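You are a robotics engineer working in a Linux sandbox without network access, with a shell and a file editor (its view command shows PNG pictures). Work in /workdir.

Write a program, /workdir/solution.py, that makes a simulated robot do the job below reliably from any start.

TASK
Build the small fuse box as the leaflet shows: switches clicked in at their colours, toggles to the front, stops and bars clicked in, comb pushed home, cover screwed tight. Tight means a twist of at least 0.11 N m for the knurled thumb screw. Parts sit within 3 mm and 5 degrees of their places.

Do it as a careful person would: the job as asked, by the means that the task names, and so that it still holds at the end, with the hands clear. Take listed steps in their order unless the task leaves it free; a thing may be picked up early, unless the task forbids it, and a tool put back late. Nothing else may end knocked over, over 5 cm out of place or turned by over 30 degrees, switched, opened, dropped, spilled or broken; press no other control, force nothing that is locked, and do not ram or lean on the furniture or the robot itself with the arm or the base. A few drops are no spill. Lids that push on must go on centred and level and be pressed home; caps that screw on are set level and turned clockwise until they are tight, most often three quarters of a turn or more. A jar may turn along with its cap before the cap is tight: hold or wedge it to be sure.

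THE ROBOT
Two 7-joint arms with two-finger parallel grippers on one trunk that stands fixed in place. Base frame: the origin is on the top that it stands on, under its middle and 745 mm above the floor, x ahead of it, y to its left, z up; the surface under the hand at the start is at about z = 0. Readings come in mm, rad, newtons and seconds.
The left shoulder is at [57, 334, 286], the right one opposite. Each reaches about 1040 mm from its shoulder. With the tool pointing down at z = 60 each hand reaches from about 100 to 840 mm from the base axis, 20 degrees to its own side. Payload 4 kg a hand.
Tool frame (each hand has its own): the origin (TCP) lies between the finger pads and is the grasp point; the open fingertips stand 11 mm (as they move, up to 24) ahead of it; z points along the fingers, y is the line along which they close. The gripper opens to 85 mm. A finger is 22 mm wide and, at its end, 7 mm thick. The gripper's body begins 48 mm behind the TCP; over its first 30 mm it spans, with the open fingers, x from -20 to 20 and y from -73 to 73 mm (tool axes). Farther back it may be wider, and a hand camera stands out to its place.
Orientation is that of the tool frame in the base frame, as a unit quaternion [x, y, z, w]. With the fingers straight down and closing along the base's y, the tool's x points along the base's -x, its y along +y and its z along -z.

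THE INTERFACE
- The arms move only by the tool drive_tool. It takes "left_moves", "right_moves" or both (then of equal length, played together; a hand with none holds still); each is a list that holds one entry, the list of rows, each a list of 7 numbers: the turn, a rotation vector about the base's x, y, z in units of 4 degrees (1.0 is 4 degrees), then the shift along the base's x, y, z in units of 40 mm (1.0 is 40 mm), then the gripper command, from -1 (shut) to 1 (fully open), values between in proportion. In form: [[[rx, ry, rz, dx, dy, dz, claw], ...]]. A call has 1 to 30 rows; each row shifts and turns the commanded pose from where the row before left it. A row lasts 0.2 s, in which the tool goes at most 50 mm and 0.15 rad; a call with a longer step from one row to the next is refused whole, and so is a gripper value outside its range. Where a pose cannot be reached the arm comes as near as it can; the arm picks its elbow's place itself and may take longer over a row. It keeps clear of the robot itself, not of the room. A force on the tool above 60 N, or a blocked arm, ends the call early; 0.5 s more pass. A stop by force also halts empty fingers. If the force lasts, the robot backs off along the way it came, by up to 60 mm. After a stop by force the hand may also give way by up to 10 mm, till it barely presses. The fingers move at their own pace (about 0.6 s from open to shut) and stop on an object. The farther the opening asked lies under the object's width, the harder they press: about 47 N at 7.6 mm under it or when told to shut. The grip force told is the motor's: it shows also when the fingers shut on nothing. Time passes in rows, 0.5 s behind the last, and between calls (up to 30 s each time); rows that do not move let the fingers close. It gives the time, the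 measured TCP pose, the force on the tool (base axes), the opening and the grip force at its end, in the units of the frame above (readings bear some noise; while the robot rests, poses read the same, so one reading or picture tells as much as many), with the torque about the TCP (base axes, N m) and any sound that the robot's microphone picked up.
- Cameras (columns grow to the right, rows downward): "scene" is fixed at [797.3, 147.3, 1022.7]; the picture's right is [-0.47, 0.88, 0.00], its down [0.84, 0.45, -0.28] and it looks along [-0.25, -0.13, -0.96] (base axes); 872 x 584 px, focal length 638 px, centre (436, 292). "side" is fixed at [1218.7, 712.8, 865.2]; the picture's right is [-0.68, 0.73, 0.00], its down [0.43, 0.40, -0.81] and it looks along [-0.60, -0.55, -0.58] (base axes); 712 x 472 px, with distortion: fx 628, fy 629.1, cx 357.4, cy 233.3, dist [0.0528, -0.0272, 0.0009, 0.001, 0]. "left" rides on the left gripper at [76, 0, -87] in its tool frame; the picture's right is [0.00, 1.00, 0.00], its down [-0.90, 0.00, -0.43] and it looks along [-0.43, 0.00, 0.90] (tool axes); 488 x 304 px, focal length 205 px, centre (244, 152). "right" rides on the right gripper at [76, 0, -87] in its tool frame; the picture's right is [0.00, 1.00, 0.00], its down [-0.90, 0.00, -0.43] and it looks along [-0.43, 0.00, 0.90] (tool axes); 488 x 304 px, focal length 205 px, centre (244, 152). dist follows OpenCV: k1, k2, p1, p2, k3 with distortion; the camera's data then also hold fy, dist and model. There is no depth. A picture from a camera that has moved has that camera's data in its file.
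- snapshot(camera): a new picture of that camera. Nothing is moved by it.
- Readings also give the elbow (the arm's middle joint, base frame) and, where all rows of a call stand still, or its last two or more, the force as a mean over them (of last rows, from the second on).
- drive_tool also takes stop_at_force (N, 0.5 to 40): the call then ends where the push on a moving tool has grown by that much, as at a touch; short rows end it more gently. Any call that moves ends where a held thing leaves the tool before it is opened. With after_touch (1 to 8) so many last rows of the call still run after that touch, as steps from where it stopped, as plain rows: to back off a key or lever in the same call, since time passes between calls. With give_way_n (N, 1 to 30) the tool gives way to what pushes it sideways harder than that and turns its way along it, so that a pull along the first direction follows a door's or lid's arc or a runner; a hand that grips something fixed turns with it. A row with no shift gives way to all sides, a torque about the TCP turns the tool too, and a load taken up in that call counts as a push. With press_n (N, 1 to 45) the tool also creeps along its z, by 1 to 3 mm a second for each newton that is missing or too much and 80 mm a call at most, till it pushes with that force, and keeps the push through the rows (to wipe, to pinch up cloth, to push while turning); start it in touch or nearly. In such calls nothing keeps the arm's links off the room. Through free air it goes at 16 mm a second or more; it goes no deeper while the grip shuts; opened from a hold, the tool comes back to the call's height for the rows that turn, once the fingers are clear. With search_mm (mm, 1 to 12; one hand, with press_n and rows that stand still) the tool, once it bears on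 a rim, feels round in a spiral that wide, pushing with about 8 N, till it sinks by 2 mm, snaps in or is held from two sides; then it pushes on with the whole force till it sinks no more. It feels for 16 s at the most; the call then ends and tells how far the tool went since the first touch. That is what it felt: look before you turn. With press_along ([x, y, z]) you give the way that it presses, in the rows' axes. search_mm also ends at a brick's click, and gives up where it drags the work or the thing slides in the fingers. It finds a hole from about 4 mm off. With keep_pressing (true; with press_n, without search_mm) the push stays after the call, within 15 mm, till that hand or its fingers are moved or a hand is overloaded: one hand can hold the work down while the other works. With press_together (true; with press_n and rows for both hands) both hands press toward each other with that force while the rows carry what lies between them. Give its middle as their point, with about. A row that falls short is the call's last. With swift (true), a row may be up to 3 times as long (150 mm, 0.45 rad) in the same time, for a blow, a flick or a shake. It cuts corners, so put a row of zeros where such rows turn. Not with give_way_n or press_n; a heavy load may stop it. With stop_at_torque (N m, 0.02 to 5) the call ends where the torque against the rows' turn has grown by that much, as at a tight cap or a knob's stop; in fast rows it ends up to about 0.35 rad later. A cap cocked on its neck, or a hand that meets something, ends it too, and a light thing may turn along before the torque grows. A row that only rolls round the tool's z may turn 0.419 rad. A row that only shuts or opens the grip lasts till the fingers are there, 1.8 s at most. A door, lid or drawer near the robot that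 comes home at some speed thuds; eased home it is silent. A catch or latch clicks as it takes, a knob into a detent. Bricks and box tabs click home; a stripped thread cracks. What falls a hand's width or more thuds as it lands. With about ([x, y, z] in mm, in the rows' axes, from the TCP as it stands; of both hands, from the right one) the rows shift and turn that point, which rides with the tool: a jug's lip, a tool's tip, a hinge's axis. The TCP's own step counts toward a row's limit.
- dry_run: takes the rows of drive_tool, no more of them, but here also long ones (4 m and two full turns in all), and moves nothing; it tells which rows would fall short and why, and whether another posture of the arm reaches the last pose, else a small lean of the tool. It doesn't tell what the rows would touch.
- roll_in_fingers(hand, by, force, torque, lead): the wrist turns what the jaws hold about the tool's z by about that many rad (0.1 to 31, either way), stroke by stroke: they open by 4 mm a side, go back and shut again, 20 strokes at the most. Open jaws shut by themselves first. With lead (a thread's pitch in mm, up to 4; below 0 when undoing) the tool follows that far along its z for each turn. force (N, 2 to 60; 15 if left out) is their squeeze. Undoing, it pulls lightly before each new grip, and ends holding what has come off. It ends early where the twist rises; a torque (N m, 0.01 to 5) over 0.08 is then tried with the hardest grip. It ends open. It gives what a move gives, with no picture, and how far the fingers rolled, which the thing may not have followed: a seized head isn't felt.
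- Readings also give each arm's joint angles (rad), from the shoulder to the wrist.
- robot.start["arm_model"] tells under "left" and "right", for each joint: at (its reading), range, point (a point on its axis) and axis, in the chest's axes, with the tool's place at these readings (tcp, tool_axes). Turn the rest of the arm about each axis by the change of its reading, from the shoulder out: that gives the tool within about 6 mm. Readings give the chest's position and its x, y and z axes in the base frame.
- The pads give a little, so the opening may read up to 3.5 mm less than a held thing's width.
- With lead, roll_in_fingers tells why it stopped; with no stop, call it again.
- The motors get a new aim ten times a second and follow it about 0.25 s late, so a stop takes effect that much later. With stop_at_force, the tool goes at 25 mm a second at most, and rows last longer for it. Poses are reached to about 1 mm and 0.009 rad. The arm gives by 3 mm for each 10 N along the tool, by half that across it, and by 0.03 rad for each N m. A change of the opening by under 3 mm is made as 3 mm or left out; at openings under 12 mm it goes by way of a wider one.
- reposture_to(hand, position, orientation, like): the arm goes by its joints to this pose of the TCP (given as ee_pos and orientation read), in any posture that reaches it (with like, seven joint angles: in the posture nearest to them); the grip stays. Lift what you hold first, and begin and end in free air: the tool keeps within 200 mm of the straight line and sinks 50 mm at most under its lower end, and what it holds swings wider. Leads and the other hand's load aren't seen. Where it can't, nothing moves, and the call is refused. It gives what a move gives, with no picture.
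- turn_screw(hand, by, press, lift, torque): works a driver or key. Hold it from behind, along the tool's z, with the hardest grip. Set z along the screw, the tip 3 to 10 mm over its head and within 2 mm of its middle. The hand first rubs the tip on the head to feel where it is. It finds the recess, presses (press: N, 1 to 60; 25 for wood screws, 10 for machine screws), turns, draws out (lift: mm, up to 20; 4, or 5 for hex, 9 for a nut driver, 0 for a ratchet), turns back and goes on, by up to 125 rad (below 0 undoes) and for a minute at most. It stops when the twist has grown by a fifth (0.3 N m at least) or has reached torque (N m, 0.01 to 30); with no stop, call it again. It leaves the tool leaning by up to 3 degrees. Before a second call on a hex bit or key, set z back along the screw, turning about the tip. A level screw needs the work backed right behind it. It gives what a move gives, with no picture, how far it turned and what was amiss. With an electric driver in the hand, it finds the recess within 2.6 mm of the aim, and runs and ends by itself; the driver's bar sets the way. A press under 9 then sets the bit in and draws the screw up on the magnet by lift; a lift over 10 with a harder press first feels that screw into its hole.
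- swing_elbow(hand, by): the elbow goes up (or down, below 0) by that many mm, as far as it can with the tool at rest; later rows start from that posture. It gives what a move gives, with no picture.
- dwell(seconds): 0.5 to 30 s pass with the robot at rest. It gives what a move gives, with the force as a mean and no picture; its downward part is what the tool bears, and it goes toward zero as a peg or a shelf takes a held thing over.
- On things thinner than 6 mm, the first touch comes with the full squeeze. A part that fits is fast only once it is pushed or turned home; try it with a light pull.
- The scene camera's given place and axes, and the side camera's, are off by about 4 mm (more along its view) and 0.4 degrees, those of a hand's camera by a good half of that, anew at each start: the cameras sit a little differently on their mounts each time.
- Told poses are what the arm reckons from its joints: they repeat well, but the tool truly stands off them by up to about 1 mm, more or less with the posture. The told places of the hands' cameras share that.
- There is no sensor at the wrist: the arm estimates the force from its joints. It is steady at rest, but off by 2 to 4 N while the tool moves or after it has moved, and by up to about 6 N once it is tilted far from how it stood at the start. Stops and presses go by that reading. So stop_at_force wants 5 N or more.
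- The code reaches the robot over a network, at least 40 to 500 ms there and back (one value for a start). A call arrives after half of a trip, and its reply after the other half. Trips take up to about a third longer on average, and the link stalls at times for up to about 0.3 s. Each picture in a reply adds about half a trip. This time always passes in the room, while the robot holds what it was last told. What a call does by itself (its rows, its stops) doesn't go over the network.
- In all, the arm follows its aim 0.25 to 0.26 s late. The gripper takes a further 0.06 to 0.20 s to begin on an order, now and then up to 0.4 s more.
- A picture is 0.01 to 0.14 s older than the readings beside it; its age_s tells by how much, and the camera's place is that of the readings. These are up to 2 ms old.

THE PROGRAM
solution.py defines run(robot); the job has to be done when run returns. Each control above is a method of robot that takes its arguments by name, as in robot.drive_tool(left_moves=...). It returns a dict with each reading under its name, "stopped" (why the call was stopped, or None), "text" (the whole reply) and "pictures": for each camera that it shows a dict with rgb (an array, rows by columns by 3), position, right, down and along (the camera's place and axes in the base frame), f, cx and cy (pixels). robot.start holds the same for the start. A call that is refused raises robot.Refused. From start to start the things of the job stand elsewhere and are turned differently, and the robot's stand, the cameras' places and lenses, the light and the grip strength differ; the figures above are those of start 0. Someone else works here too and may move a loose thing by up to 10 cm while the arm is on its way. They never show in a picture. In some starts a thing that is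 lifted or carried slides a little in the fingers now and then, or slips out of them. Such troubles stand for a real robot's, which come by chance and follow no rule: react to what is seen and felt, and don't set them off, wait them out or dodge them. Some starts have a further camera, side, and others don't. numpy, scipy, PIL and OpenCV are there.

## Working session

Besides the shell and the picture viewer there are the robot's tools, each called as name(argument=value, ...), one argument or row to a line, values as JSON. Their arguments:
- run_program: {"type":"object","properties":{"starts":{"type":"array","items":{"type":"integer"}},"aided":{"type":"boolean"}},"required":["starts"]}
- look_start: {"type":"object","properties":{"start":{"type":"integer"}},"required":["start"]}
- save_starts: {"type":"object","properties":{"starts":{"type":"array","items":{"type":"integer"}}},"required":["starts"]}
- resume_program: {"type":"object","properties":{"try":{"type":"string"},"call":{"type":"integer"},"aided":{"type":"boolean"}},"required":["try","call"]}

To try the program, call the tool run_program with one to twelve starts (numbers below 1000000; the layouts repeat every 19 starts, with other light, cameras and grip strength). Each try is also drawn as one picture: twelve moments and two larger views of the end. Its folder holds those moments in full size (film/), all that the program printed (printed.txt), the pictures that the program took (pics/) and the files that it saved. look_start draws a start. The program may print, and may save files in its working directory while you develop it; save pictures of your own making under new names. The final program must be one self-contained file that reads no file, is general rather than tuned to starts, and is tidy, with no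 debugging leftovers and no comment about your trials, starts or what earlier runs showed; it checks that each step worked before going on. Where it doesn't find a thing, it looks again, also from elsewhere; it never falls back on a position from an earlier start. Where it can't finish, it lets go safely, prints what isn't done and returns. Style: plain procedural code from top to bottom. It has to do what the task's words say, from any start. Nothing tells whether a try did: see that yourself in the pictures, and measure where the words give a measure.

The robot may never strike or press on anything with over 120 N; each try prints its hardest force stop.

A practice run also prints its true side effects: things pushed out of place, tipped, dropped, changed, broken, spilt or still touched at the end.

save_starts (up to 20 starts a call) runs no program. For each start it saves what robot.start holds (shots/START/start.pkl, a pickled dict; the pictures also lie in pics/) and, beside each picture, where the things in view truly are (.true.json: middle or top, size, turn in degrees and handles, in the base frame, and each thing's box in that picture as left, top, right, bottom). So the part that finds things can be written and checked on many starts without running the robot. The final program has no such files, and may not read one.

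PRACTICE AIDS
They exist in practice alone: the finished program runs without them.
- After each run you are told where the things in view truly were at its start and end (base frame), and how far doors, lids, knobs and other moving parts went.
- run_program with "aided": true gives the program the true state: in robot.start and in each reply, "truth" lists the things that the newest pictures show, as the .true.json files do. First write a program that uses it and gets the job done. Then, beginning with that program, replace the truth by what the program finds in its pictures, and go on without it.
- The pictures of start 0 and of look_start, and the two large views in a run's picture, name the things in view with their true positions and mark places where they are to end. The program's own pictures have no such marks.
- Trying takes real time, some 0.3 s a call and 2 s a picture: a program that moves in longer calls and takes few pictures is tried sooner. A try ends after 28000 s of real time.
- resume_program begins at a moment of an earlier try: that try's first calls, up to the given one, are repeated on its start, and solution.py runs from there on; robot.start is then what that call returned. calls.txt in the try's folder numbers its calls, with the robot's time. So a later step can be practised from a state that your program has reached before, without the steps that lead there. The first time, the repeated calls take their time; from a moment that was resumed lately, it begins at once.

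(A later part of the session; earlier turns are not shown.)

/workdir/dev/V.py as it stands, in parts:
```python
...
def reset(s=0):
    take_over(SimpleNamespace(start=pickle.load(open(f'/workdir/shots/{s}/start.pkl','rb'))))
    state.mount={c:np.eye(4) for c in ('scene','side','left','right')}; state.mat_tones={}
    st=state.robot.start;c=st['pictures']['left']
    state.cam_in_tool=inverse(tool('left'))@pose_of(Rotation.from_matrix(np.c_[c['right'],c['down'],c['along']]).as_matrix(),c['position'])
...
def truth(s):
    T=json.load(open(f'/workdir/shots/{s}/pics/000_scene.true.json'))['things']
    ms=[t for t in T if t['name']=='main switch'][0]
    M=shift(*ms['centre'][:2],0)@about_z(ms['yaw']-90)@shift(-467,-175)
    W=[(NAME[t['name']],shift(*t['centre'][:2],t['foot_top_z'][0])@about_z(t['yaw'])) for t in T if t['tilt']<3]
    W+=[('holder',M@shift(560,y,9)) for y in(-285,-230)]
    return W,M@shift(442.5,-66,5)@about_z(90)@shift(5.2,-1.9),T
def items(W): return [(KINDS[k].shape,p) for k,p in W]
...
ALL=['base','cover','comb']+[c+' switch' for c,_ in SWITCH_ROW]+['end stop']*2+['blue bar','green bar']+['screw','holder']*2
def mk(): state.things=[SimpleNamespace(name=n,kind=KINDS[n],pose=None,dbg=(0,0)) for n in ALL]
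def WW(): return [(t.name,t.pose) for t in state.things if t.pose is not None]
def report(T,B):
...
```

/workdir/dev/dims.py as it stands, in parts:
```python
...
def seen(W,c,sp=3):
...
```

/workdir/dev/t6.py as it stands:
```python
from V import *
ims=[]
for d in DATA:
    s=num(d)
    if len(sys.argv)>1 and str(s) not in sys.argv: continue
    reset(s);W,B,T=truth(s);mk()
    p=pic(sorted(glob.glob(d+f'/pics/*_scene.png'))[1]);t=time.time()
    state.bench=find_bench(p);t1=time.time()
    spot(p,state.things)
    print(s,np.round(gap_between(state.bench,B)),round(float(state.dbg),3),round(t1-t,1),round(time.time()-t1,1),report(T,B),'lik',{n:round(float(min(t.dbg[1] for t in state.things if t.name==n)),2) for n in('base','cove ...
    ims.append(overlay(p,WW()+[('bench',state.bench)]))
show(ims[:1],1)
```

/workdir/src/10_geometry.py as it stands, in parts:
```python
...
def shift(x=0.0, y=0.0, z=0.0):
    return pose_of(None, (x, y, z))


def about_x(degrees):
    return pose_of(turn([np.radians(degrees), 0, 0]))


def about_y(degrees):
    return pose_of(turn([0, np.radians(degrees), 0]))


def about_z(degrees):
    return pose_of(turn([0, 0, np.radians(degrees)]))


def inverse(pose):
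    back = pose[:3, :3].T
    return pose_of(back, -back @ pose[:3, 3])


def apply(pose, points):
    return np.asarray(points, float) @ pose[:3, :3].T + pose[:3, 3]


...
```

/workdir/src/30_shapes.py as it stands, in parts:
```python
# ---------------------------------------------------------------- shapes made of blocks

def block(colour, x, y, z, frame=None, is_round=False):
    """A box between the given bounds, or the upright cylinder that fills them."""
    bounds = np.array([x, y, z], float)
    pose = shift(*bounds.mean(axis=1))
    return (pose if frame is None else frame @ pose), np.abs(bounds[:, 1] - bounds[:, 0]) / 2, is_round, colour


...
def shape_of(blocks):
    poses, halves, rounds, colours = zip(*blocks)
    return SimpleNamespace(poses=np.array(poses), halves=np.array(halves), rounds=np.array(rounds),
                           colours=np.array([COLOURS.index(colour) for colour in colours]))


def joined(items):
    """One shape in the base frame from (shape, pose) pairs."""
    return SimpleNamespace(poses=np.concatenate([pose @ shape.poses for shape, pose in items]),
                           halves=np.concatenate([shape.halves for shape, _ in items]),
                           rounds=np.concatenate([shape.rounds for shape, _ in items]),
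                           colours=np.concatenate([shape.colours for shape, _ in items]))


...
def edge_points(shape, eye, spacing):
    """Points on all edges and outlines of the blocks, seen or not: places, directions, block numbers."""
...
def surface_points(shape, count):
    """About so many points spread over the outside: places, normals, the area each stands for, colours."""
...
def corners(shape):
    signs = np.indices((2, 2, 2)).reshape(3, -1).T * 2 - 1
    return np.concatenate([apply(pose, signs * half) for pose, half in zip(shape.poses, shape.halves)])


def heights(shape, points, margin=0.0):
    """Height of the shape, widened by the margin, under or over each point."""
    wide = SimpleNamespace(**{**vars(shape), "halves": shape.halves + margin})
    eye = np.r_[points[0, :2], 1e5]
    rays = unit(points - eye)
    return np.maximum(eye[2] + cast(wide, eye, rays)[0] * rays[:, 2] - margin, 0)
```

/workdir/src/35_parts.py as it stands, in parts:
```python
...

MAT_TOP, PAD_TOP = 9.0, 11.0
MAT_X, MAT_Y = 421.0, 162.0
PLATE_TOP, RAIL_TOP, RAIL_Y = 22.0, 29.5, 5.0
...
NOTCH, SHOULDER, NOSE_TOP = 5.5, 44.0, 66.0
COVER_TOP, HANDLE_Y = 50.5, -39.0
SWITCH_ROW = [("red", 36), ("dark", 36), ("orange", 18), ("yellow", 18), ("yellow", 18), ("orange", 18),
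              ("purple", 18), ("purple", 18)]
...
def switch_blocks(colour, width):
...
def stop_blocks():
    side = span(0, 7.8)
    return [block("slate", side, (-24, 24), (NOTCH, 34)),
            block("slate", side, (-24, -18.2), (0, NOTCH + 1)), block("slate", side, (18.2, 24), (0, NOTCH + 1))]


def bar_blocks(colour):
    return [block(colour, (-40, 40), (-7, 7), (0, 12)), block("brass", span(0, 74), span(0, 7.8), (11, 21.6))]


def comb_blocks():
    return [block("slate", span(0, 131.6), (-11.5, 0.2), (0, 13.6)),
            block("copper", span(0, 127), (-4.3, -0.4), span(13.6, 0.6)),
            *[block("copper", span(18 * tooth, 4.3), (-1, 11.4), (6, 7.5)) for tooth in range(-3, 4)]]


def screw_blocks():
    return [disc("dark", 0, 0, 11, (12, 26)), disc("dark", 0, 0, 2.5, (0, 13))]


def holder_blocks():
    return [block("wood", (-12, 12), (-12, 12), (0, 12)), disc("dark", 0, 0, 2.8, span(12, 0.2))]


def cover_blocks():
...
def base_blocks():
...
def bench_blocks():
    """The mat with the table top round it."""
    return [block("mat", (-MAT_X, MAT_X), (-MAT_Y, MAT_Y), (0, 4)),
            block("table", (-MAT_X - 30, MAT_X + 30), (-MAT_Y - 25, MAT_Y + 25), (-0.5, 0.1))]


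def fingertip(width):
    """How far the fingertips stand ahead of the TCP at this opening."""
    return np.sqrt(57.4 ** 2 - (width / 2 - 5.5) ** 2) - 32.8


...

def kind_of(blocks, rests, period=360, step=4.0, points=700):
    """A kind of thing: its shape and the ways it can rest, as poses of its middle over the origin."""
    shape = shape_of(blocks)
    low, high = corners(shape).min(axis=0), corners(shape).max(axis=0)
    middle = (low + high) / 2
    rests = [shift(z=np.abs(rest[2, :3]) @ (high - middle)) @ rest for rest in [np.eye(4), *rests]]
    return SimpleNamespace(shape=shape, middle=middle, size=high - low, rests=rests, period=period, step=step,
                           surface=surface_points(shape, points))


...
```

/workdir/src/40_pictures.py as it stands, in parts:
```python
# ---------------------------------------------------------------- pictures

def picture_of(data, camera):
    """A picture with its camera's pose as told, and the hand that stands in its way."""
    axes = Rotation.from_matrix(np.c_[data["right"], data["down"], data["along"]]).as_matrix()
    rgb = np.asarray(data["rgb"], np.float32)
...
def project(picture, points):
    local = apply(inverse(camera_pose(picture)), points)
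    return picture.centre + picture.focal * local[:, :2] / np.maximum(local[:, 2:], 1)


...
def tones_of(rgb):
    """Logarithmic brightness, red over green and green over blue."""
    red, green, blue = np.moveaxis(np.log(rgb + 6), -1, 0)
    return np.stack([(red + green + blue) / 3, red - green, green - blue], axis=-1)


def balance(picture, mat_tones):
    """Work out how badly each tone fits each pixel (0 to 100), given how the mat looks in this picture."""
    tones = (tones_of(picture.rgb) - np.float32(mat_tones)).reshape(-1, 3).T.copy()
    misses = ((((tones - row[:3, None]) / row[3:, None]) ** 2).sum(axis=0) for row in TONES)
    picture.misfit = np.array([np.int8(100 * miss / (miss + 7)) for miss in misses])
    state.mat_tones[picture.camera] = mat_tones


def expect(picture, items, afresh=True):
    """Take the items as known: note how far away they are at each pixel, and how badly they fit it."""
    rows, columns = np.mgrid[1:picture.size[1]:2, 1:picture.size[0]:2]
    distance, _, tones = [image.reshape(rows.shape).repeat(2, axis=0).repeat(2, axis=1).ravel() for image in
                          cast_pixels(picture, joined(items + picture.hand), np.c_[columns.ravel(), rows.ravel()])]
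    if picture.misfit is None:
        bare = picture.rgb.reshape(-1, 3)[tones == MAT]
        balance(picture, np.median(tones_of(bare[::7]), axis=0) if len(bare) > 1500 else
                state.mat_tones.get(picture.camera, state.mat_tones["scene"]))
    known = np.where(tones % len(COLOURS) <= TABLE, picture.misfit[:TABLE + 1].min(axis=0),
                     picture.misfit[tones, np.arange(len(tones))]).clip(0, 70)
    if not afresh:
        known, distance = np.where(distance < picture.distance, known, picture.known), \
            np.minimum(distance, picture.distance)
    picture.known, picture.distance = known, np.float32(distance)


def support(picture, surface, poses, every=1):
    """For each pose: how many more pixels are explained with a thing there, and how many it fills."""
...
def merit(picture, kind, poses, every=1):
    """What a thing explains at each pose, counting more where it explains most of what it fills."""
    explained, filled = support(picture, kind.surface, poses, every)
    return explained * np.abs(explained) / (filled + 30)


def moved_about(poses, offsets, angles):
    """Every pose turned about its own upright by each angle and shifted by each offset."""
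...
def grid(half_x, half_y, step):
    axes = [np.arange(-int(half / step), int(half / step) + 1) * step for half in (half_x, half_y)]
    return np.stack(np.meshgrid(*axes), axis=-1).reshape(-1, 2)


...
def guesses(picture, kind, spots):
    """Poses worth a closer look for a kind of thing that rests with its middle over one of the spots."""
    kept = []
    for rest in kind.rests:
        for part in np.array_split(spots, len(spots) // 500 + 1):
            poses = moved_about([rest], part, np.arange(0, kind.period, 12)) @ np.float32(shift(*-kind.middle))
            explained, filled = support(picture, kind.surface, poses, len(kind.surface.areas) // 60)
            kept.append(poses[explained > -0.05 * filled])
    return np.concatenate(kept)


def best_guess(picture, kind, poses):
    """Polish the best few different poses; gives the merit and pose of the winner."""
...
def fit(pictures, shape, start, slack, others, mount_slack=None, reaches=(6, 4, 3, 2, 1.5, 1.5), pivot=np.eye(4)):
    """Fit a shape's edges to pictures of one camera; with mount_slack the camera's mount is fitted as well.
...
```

View /workdir/pics/v.png

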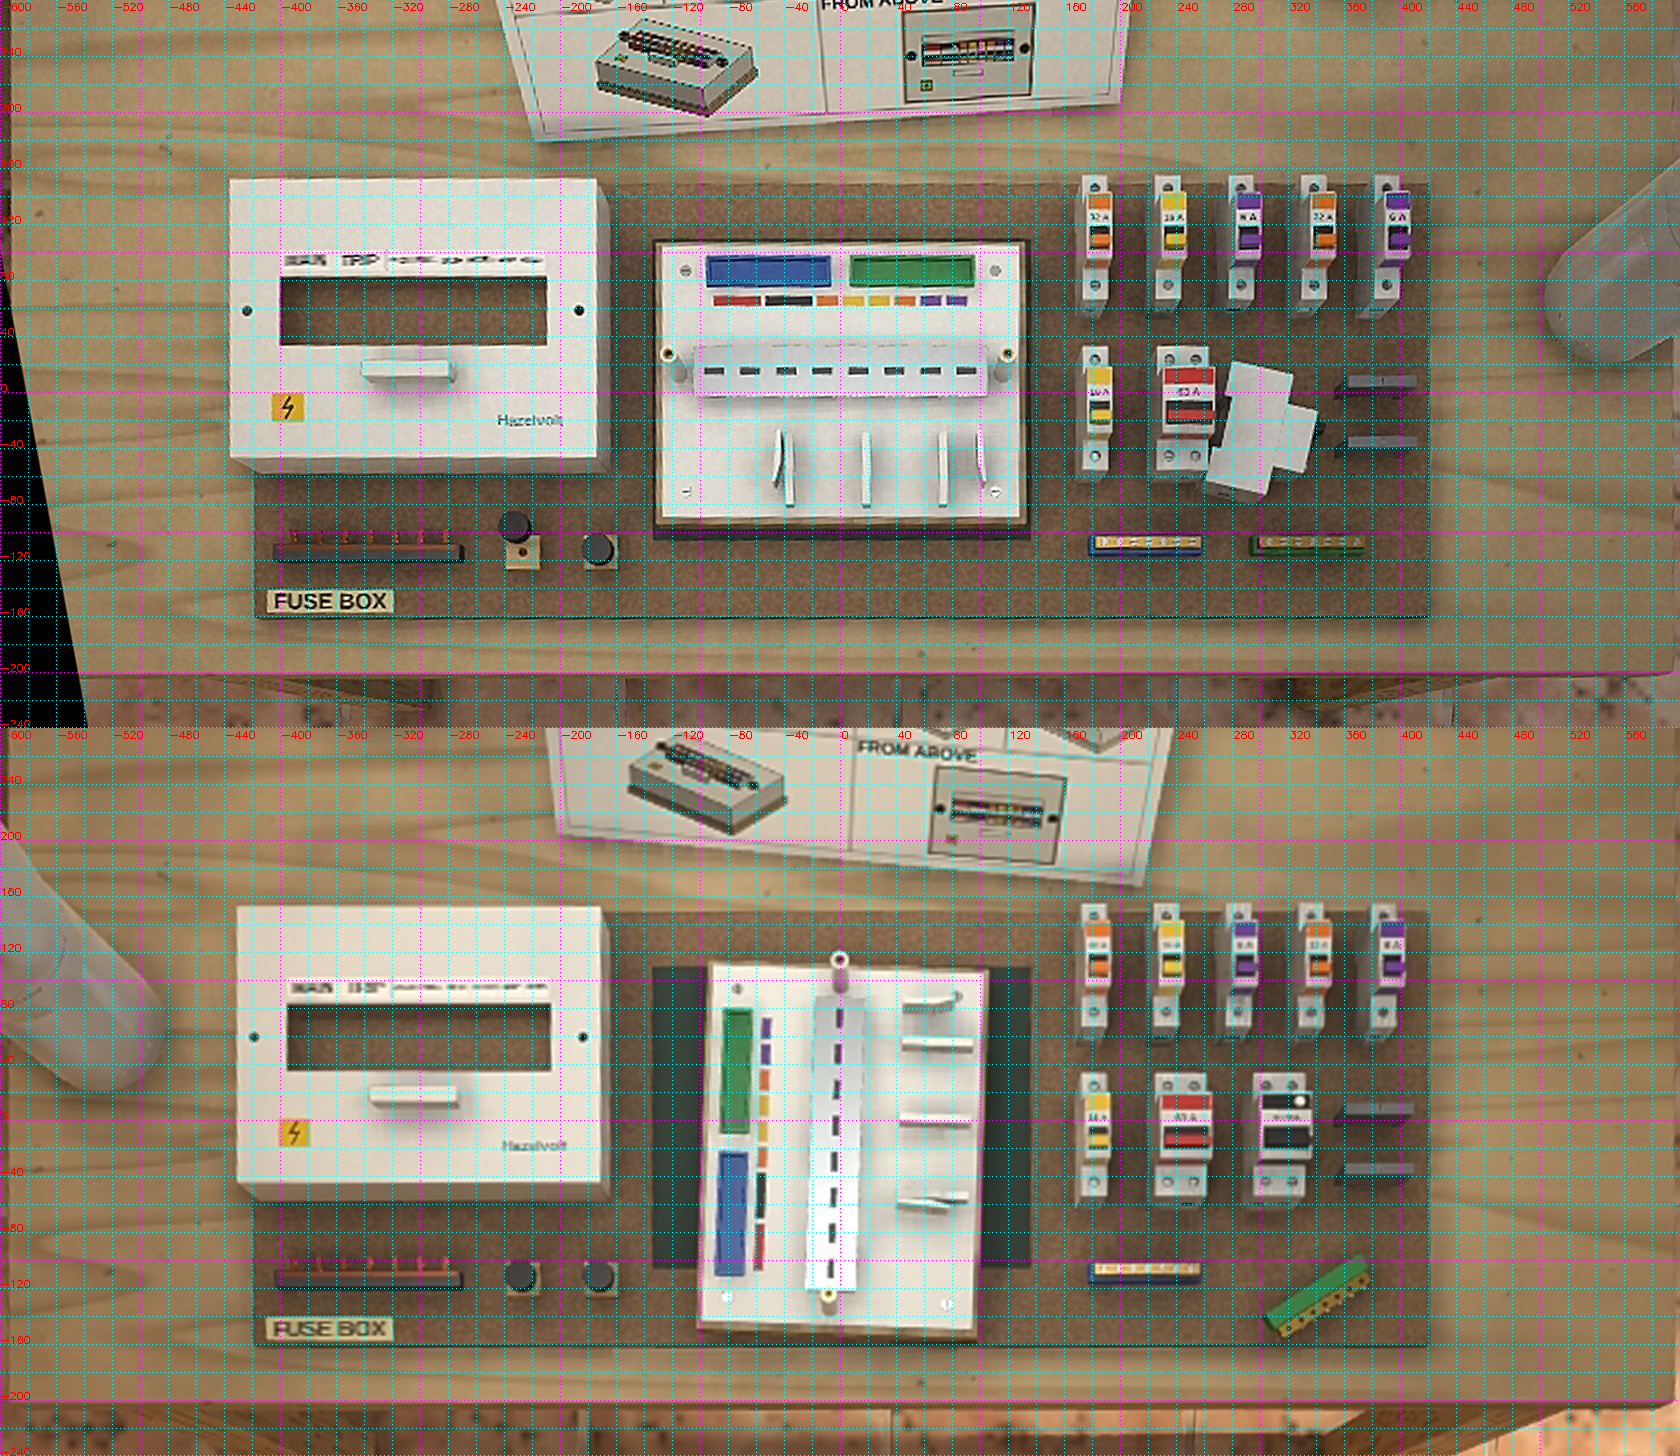

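```bash
cd /workdir
python - <<'E'
import re
s=open('src/35_parts.py').read()
s=s.replace("MAT_X, MAT_Y = 421.0, 162.0","MAT_X, MAT_Y = 420.0, 155.0")
s=s.replace('''    """The mat with the table top round it."""
    return [block("mat", (-MAT_X, MAT_X), (-MAT_Y, MAT_Y), (0, 4)),
            block("table", (-MAT_X - 30, MAT_X + 30), (-MAT_Y - 25, MAT_Y + 25), (-0.5, 0.1))]
''','''    """The mat, the pad on it and the table top round it."""
    return [block("mat", (-MAT_X, MAT_X), (-MAT_Y, MAT_Y), (0, 4)), block("pad", (-135, 135), (-100, 115), (3, 6)),
            block("table", (-MAT_X - 30, MAT_X + 30), (-MAT_Y - 25, MAT_Y + 25), (-0.5, 0))]


def leaflet_blocks():
    """The room behind the mat in which the leaflet leans, in steps."""
    return [block("white", (-260, 260), (MAT_Y + 10 + 0.58 * height, MAT_Y + 200), (0, height + 10))
            for height in range(0, 270, 10)]
''')
s=s[:s.index("def kind_of")]+'''def grips_at(place, closing, width, leans, seats=False):
    """Ways to hold a thing: fingertips down to this place, closing along this heading, leaning about that line."""
    grips = []
    for lean in leans:
        sine = np.sin(np.radians(lean))
        tips = shift(*place) @ about_z(closing - 90) @ shift(2 * sine, 0, 11 * abs(sine)) @ about_y(lean) @ POINT_DOWN
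        grips += [SimpleNamespace(pose=tips @ about_z(flip) @ shift(z=-fingertip(width)), width=width,
                                  seats=seats and (lean == 0 or seats == "leaning"))
                  for flip in (0, 180)]
    return grips


def kind_of(blocks, rests=(), period=360, step=4.0, points=700, grips=()):
    """A kind of thing: its shape, the ways it can rest (as poses of its middle), and the ways to hold it.

    Upright, it looks the same after a turn by the period. It is searched for at the given step.
    """
    shape = shape_of(blocks)
    low, high = corners(shape).min(axis=0), corners(shape).max(axis=0)
    middle = (low + high) / 2
    rests = [shift(z=np.abs(rest[2, :3]) @ (high - middle)) @ rest for rest in [np.eye(4), *rests]]
    return SimpleNamespace(blocks=blocks, shape=shape, middle=middle, size=high - low, rests=rests, period=period,
                           step=step, surface=surface_points(shape, points), grips=grips, big=high[0] - low[0] > 200)


def switch_kind(colour, width):
    grips = grips_at((0, 0, SHOULDER + 2.5), 90, 45, LEANS, True) + grips_at((0, 0, 30), 0, width - 0.4, LEANS)
    return kind_of(switch_blocks(colour, width), [about_y(90), about_y(-90), about_x(90), about_x(-90)], grips=grips)


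def stop_kind():
    grips = grips_at((0, 0, 14), 0, 7.8, LEANS)
    for side in (1, -1):
        grips += grips_at((8 * side, 0, 17), 90, 48, [0], True)
        grips += grips_at((3.6 * side, 0, 6), 90, 48, [lean * side for lean in LEANS if lean > 0])
    return kind_of(stop_blocks(), [about_y(90), about_x(90), about_x(180)], 180, 3.0, grips=grips)


def bar_kind(colour):
    grips = grips_at((0, 0, 13), 90, 7.8, LEANS[:5], True) + grips_at((0, 0, 1.5), 0, 80, LEANS + [90, -90])
    return kind_of(bar_blocks(colour), [about_x(90), about_x(180)], 180, grips=grips)


def comb_kind():
    grips = grips_at((0, -5.6, 8.5), 90, 11.8, LEANS[:5], True)
    return kind_of(comb_blocks(), [about_x(90), about_x(180)], grips=grips)


def cover_kind():
    grips = grips_at((0, HANDLE_Y + 3, COVER_TOP + 1.5), 0, 59.5, LEANS[:3], True)
    grips += grips_at((0, HANDLE_Y, COVER_TOP + 1.5), 90, 11.5, LEANS[:3])
    return kind_of(cover_blocks(), [], 360, 10.0, 3000, grips)


def screw_kind():
    grips = grips_at((0, 0, 13), 0, 22, LEANS + [90, -90, 135, -135], "leaning")
    grips += [grip for closing in range(30, 180, 30) for grip in grips_at((0, 0, 13), closing, 22, LEANS[:3], True)]
    return kind_of(screw_blocks(), [about_x(90), about_x(180)], 10, 3.0, 400, grips)


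LEANS = [0, 20, -20, 30, -30, 38, -38, 45, -45, 52, -52]
KINDS = {"bench": kind_of(bench_blocks(), [], 180, 16.0, 5000), "base": kind_of(base_blocks(), [], 360, 10.0, 3000),
         "holder": kind_of(holder_blocks(), [], 90, 3.0, 400), "end stop": stop_kind(), "blue bar": bar_kind("blue"),
         "green bar": bar_kind("green"), "comb": comb_kind(), "cover": cover_kind(), "screw": screw_kind(),
         **{colour + " switch": switch_kind(colour, width) for colour, width in SWITCH_ROW}}
'''
open('src/35_parts.py','w').write(s)

s=open('src/30_shapes.py').read()
s=s[:s.index("def heights")]+'''def outline_points(shape, spacing):
    """Points that stand for the shape when it is tested for room."""
    edges = edge_points(shape, np.array([1e4, 0, 0]), spacing)[0]
    return np.r_[edges, surface_points(shape, len(edges) // 2).places]


def height_map(items, margin=0):
    """How high the (shape, pose) pairs stand at each square millimetre, widened by the margin."""
    image = np.zeros((1800, 1400), np.float32)
    outlines = corners(joined(items)).reshape(-1, 8, 3)
    for outline in outlines[np.argsort(outlines[:, :, 2].max(axis=1))]:
        hull = cv2.convexHull(np.int32(16 * (outline[:, :2] + MAP_ORIGIN)))
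        cv2.fillConvexPoly(image, hull, outline[:, 2].max(), shift=4)
    return cv2.dilate(image, cv2.getStructuringElement(cv2.MORPH_ELLIPSE, (2 * margin + 1, 2 * margin + 1)))


def height_at(image, points):
    columns, rows = np.int32(points[:, :2] + MAP_ORIGIN + 0.5).T
    return image.take(rows * image.shape[1] + columns, mode="clip")


def clearance(image, points):
    """How far the points stay over a height map."""
    return (points[:, 2] - height_at(image, points)).min()
'''
s=s.replace("# ---------------------------------------------------------------- shapes made of blocks\n","# ---------------------------------------------------------------- shapes made of blocks\n\nMAP_ORIGIN = np.array([200, 900])\n\n")
open('src/30_shapes.py','w').write(s)

s=open('src/40_pictures.py').read()
s=s.replace('''        bare = picture.rgb.reshape(-1, 3)[tones == MAT]
        balance(picture, np.median(tones_of(bare[::7]), axis=0) if len(bare) > 1500 else
                state.mat_tones.get(picture.camera, state.mat_tones["scene"]))
''','''        bare, usual = tones_of(picture.rgb.reshape(-1, 3)[tones == MAT][::7]), state.mat_tones.get(picture.camera)
        if usual is not None:
            bare = bare[(np.abs(bare - usual) < [0.6, 0.1, 0.1]).all(axis=1)]
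        balance(picture, np.median(bare, axis=0) if len(bare) > 200 or usual is None else usual)
''')
s=s.replace('''    explained, filled = support(picture, kind.surface, poses, every)
    return explained * np.abs(explained) / (filled + 30)
''','''    explained, filled = support(picture, kind.surface, poses, every)
    return explained * (explained / (filled + 30)) ** 2 * np.where(poses[:, 2, 2] > 0.9, 1, TOPPLED)
''')
s=s.replace('''"""What a thing explains at each pose, counting more where it explains most of what it fills."""''','''"""What a thing explains at each pose, counting more where it stands upright and explains most of what it fills."""''')
s=s.replace("""            poses = moved_about([rest], part, np.arange(0, kind.period, 12)) @ np.float32(shift(*-kind.middle))
""","""            angles = np.arange(0, kind.period if rest[2, 2] > 0.9 else 360, 12)
            poses = moved_about([rest], part, angles) @ np.float32(shift(*-kind.middle))
""")
s=s.replace("# ---------------------------------------------------------------- pictures\n","# ---------------------------------------------------------------- pictures\n\nTOPPLED = 0.4\n\n")
open('src/40_pictures.py','w').write(s)

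s=open('dev/V.py').read()
s=s.replace("@shift(5.2,-1.9),T","@shift(6.2,-7.9),T")
s=s.replace("mount={c:np.eye(4) for c in ('scene','side','left','right')}; state.mat_tones={}","mount={c:np.eye(4) for c in ('scene','side','left','right')}; state.mat_tones={}")
s=s.replace("def mk(): state.things=[SimpleNamespace(name=n,kind=KINDS[n],pose=None,dbg=(0,0)) for n in ALL]","def mk():\n    state.things=[SimpleNamespace(name=n,kind=KINDS[n],pose=None,dbg=(0,0)) for n in ALL];state.base=state.things[0]")
open('dev/V.py','w').write(s)
E
cat > src/45_finding.py <<'E'
# ---------------------------------------------------------------- finding things

LEAST_LIKENESS = 0.08


def items_of(things):
    return [(thing.kind.shape, thing.pose) for thing in things if thing.pose is not None]


def surroundings(*left_out):
    """All that is known to stand on the table, as (shape, pose) pairs."""
    things = [thing for thing in state.things if not any(thing is one for one in left_out)]
    return items_of(things) + [(KINDS["bench"].shape, state.bench)]


def middle_of(thing):
    return apply(thing.pose, thing.kind.middle)


def likeness(picture, kind, pose):
    """The share of its pixels that a thing at this pose explains."""
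    explained, filled = support(picture, kind.surface, pose[None])
    return explained[0] / (filled[0] + 30)


def find_bench(picture):
    """The mat's pose, with y towards the leaflet behind it; None where the picture shows no mat."""
    tones = tones_of(picture.rgb[::3, ::3]).reshape(-1, 3)
    low, high = np.percentile(tones[:, 0], [90, 97])
    balance(picture, np.median(tones[(tones[:, 0] >= low) & (tones[:, 0] <= high)], axis=0) - [0.86, -0.18, -0.18])
    contrast = (picture.misfit[TABLE] - picture.misfit[MAT]) // 4
    picture.misfit[:] = picture.known = 0 * contrast
    picture.misfit[MAT], picture.misfit[TABLE] = -contrast, 4 * contrast
    picture.distance = np.full(len(contrast), 1e4, np.float32)
    kind = KINDS["bench"]
    spots = np.c_[grid(250, 300, 12) + [450, 0]] @ np.eye(2, 3) + [0, 0, TABLE_TOP]
    poses = moved_about([np.eye(4)], spots, np.arange(0, 180, 5))
    pose = best_guess(picture, kind, poses[np.argsort(-merit(picture, kind, poses, 16))[:1000]])[1]
    found, picture.misfit = likeness(picture, kind, pose), None
    state.dbg = found  #DBG
    if found < 0.03:
        return None
    return pose if pose[:3, 1] @ pose[:3, 3] < 0 else pose @ about_z(180)


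def promising(picture, thing, places):
    """Spots for a thing to rest on, among these places, where the picture shows its colours."""
    kind = thing.kind
    floors = surroundings(*[other_thing for other_thing in state.things if kind.big or not other_thing.kind.big])
    spots = np.c_[places, np.maximum(height_at(height_map(floors), places), TABLE_TOP)]
    middles = spots + [0, 0, kind.size.min() / 2]
    pixels = project(picture, middles).astype(int)
    inside = ((pixels >= 0) & (pixels < picture.size)).all(axis=1)
    blur = int(kind.size.min() * picture.focal / np.linalg.norm(middles.mean(axis=0) - picture.told[:3, 3])) + 3
    tones = np.unique(kind.shape.colours)
    shown = picture.known - picture.misfit[np.r_[tones, tones + len(COLOURS)]].min(axis=0) > 10
    shown = cv2.blur(np.float32(shown).reshape(picture.size[::-1]), (blur, blur))
    return spots[inside][shown[pixels[inside, 1], pixels[inside, 0]] > 0.3]


def refine(picture, thing, pose):
    """Fit a resting thing to the picture's edges, from this guess. Gives the pose and the share of edges seen."""
    level = inverse(pose) @ shift(*apply(pose, thing.kind.middle))
    return fit([picture], thing.kind.shape, pose, [5, 5, 0.2, 0.2, 0.2, 6], surroundings(thing), pivot=level,
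               reaches=(6, 4, 3, 2, 1.5, 1.5) if picture.camera in HANDS else (3, 2, 1.5))


def spot(picture, things, region):
    """Search a region (its pose, half length and half width) for these things, the clearest first."""
    frame, half_x, half_y = region
    waiting = {thing.name: [one for one in things if one.name == thing.name] for thing in things}
    poses, merits, best = {}, {}, {}
    for name, (thing, *_) in waiting.items():
        places = grid(half_x, half_y, thing.kind.step) @ frame[:2, :2].T + frame[:2, 3]
        poses[name] = guesses(picture, thing.kind, promising(picture, thing, places))
        merits[name], best[name] = merit(picture, thing.kind, poses[name], 3), (np.inf, None, False)
    while best:
        name = max(best, key=lambda key: best[key][0])
        thing, (_, pose, fresh) = waiting[name][0], best[name]
        if not fresh:
            checked = np.zeros(len(poses[name]), bool)
            while not checked[top := np.argsort(-merits[name])[:300]].all():
                merits[name][top], checked[top] = merit(picture, thing.kind, poses[name][top], 3), True
            best[name] = (*best_guess(picture, thing.kind, poses[name][top]), True)
        elif pose is None or likeness(picture, thing.kind, pose) < LEAST_LIKENESS:
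            del best[name]
        else:
            thing.dbg = (best[name][0], likeness(picture, thing.kind, pose))  #DBG
            thing.pose = refine(picture, thing, pose)[0] if thing.kind.big else pose
            expect(picture, items_of([waiting[name].pop(0)]), afresh=False)
            best = {key: (*value[:2], False) for key, value in best.items() if waiting[key]}


def spot_missing(picture, big_only=False):
    """Search the whole mat and its borders for the things that have no pose, the big ones first."""
    expect(picture, surroundings())
    for big in (True,) if big_only else (True, False):
        things = [thing for thing in state.things if thing.pose is None and thing.kind.big == big]
        spot(picture, things, (state.bench, MAT_X + 90, MAT_Y + 30))
E
sed -i 's/^MAT_TOP, PAD_TOP = 9.0, 11.0/TABLE_TOP, MAT_TOP, PAD_TOP = 5.0, 9.0, 11.0/' src/35_parts.py
sed -i 's/spot(p,state.things)/spot_missing(p)/' dev/t6.py
(python dev/t6.py 0 1 2 3 4 5 6 > /tmp/a.txt 2>&1 &  python dev/t6.py 7 9 13 14 16 18 27 > /tmp/b.txt 2>&1; wait); cat /tmp/a.txt /tmp/b.txt
```

```text
0 [4. 1.] 0.09 0.4 10.5 [] lik {'base': 0.56, 'cover': 0.56, 'comb': 0.35, 'end stop': 0.46, 'screw': 0.11, 'holder': 0.11, 'blue bar': 0.25, 'dark switch': 0.52}
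1 [6. 0.] 0.086 0.3 40.2 [] lik {'base': 0.57, 'cover': 0.63, 'comb': 0.4, 'end stop': 0.44, 'screw': 0.26, 'holder': 0.08, 'blue bar': 0.18, 'dark switch': 0.55}
2 [8. 1.] 0.084 0.4 17.7 ['orange switch e=205 dy=-136 tilt=90/0 [95.92  0.47]'] lik {'base': 0.56, 'cover': 0.59, 'comb': 0.41, 'end stop': 0.48, 'screw': 0.3, 'holder': 0.12, 'blue bar': 0.27, 'dark switch': 0.56}
3 [15.  0.] 0.076 0.4 16.4 ['yellow switch e=99 dy=84 tilt=0/0 [71.3   0.41]', 'orange switch e=678 dy=-164 tilt=90/0 [40.39  0.46]'] lik {'base': 0.55, 'cover': 0.57, 'comb': 0.35, 'end stop': 0.44, 'screw': 0.26, 'holder': 0.16, 'blue bar': 0.16, 'dark switch': 0.52}
4 [8. 1.] 0.07 0.3 23.9 ['screw e=355 dy=0 tilt=0/90 [22.42  0.46]', 'screw e=374 dy=0 tilt=0/90 [16.36  0.44]'] lik {'base': 0.55, 'cover': 0.59, 'comb': 0.36, 'end stop': 0.42, 'screw': 0.44, 'holder': 0.14, 'blue bar': 0.18, 'dark switch': 0.6}
5 [10.  1.] 0.079 0.3 19.4 ['yellow switch e=693 dy=-171 tilt=0/0 [199.72   0.46]'] lik {'base': 0.55, 'cover': 0.58, 'comb': 0.39, 'end stop': 0.52, 'screw': 0.26, 'holder': 0.15, 'blue bar': 0.54, 'dark switch': 0.53}
6 [8. 1.] 0.088 0.3 11.2 ['yellow switch e=701 dy=-23 tilt=0/0 [141.03   0.48]'] lik {'base': 0.57, 'cover': 0.6, 'comb': 0.35, 'end stop': 0.43, 'screw': 0.21, 'holder': 0.11, 'blue bar': 0.41, 'dark switch': 0.55}
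7 [5. 1.] 0.059 0.4 13.8 ['base e=16 dy=-0 tilt=0/0 [2967.19    0.54]', 'cover e=18 dy=-0 tilt=0/0 [3182.84    0.55]', 'comb e=20 dy=-0 tilt=0/0 [35.91  0.36]', 'yellow switch e=424 dy=-87 tilt=0/0 [56.85  0.37]'] lik {'base': 0.54, 'cover': 0.55, 'comb': 0.36, 'end stop': 0.47, 'screw': 0.24, 'holder': 0.12, 'blue bar': 0.26, 'dark switch': 0.53}
9 [8. 1.] 0.079 0.4 17.2 ['yellow switch e=696 dy=-150 tilt=0/0 [144.45   0.43]', 'yellow switch e=95 dy=87 tilt=0/0 [108.64   0.38]', 'orange switch e=52 dy=1 tilt=0/0 [57.38  0.34]'] lik {'base': 0.52, 'cover': 0.51, 'comb': 0.37, 'end stop': 0.42, 'screw': 0.28, 'holder': 0.21, 'blue bar': 0.3, 'dark switch': 0.49}
13 [4. 0.] 0.082 0.4 24.0 ['orange switch e=14 dy=-0 tilt=0/0 [116.93   0.5 ]', 'orange switch e=14 dy=1 tilt=0/0 [52.7   0.39]', 'blue bar e=226 dy=85 tilt=90/0 [0.68 0.25]'] lik {'base': 0.57, 'cover': 0.61, 'comb': 0.4, 'end stop': 0.46, 'screw': 0.25, 'holder': 0.08, 'blue bar': 0.25, 'dark switch': 0.55}
14 [7. 0.] 0.09 0.3 49.6 [] lik {'base': 0.58, 'cover': 0.6, 'comb': 0.42, 'end stop': 0.46, 'screw': 0.27, 'holder': 0.08, 'blue bar': 0.49, 'dark switch': 0.53}
16 [9. 1.] 0.082 0.4 54.6 [] lik {'base': 0.58, 'cover': 0.61, 'comb': 0.43, 'end stop': 0.46, 'screw': 0.27, 'holder': 0.1, 'blue bar': 0.46, 'dark switch': 0.51}
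18 [8. 1.] 0.094 0.3 9.9 ['red switch e=754 dy=-171 tilt=0/0 [159.19   0.44]', 'yellow switch e=378 dy=-86 tilt=0/0 [52.22  0.35]', 'orange switch e=125 dy=-0 tilt=0/0 [32.53  0.35]', 'screw e=486 dy=0 tilt=0/0 [2.91 0.25]'] lik {'base': 0.57, 'cover': 0.59, 'comb': 0.33, 'end stop': 0.44, 'screw': 0.25, 'holder': 0.13, 'blue bar': 0.21, 'dark switch': 0.54}
27 [2. 0.] 0.088 0.3 10.4 [] lik {'base': 0.46, 'cover': 0.57, 'comb': 0.36, 'end stop': 0.41, 'screw': 0.21, 'holder': 0.12, 'blue bar': 0.2, 'dark switch': 0.55}
```

```bash
cd /workdir; sed -i 's/^show(ims\[:1\],1)/show([i[100:1000] for i in ims[:2]],1)/' dev/t6.py; python dev/t6.py 3 9 | cut -c1-200
```

```text
3 [15.  0.] 0.076 0.4 15.6 ['yellow switch e=99 dy=84 tilt=0/0 [71.3   0.41]', 'orange switch e=678 dy=-164 tilt=90/0 [40.39  0.46]'] lik {'base': 0.55, 'cover': 0.57, 'comb': 0.35, 'end stop': 0.44, 
9 [8. 1.] 0.079 0.3 15.9 ['yellow switch e=696 dy=-150 tilt=0/0 [144.45   0.43]', 'yellow switch e=95 dy=87 tilt=0/0 [108.64   0.38]', 'orange switch e=52 dy=1 tilt=0/0 [57.38  0.34]'] lik {'base': 0.
```

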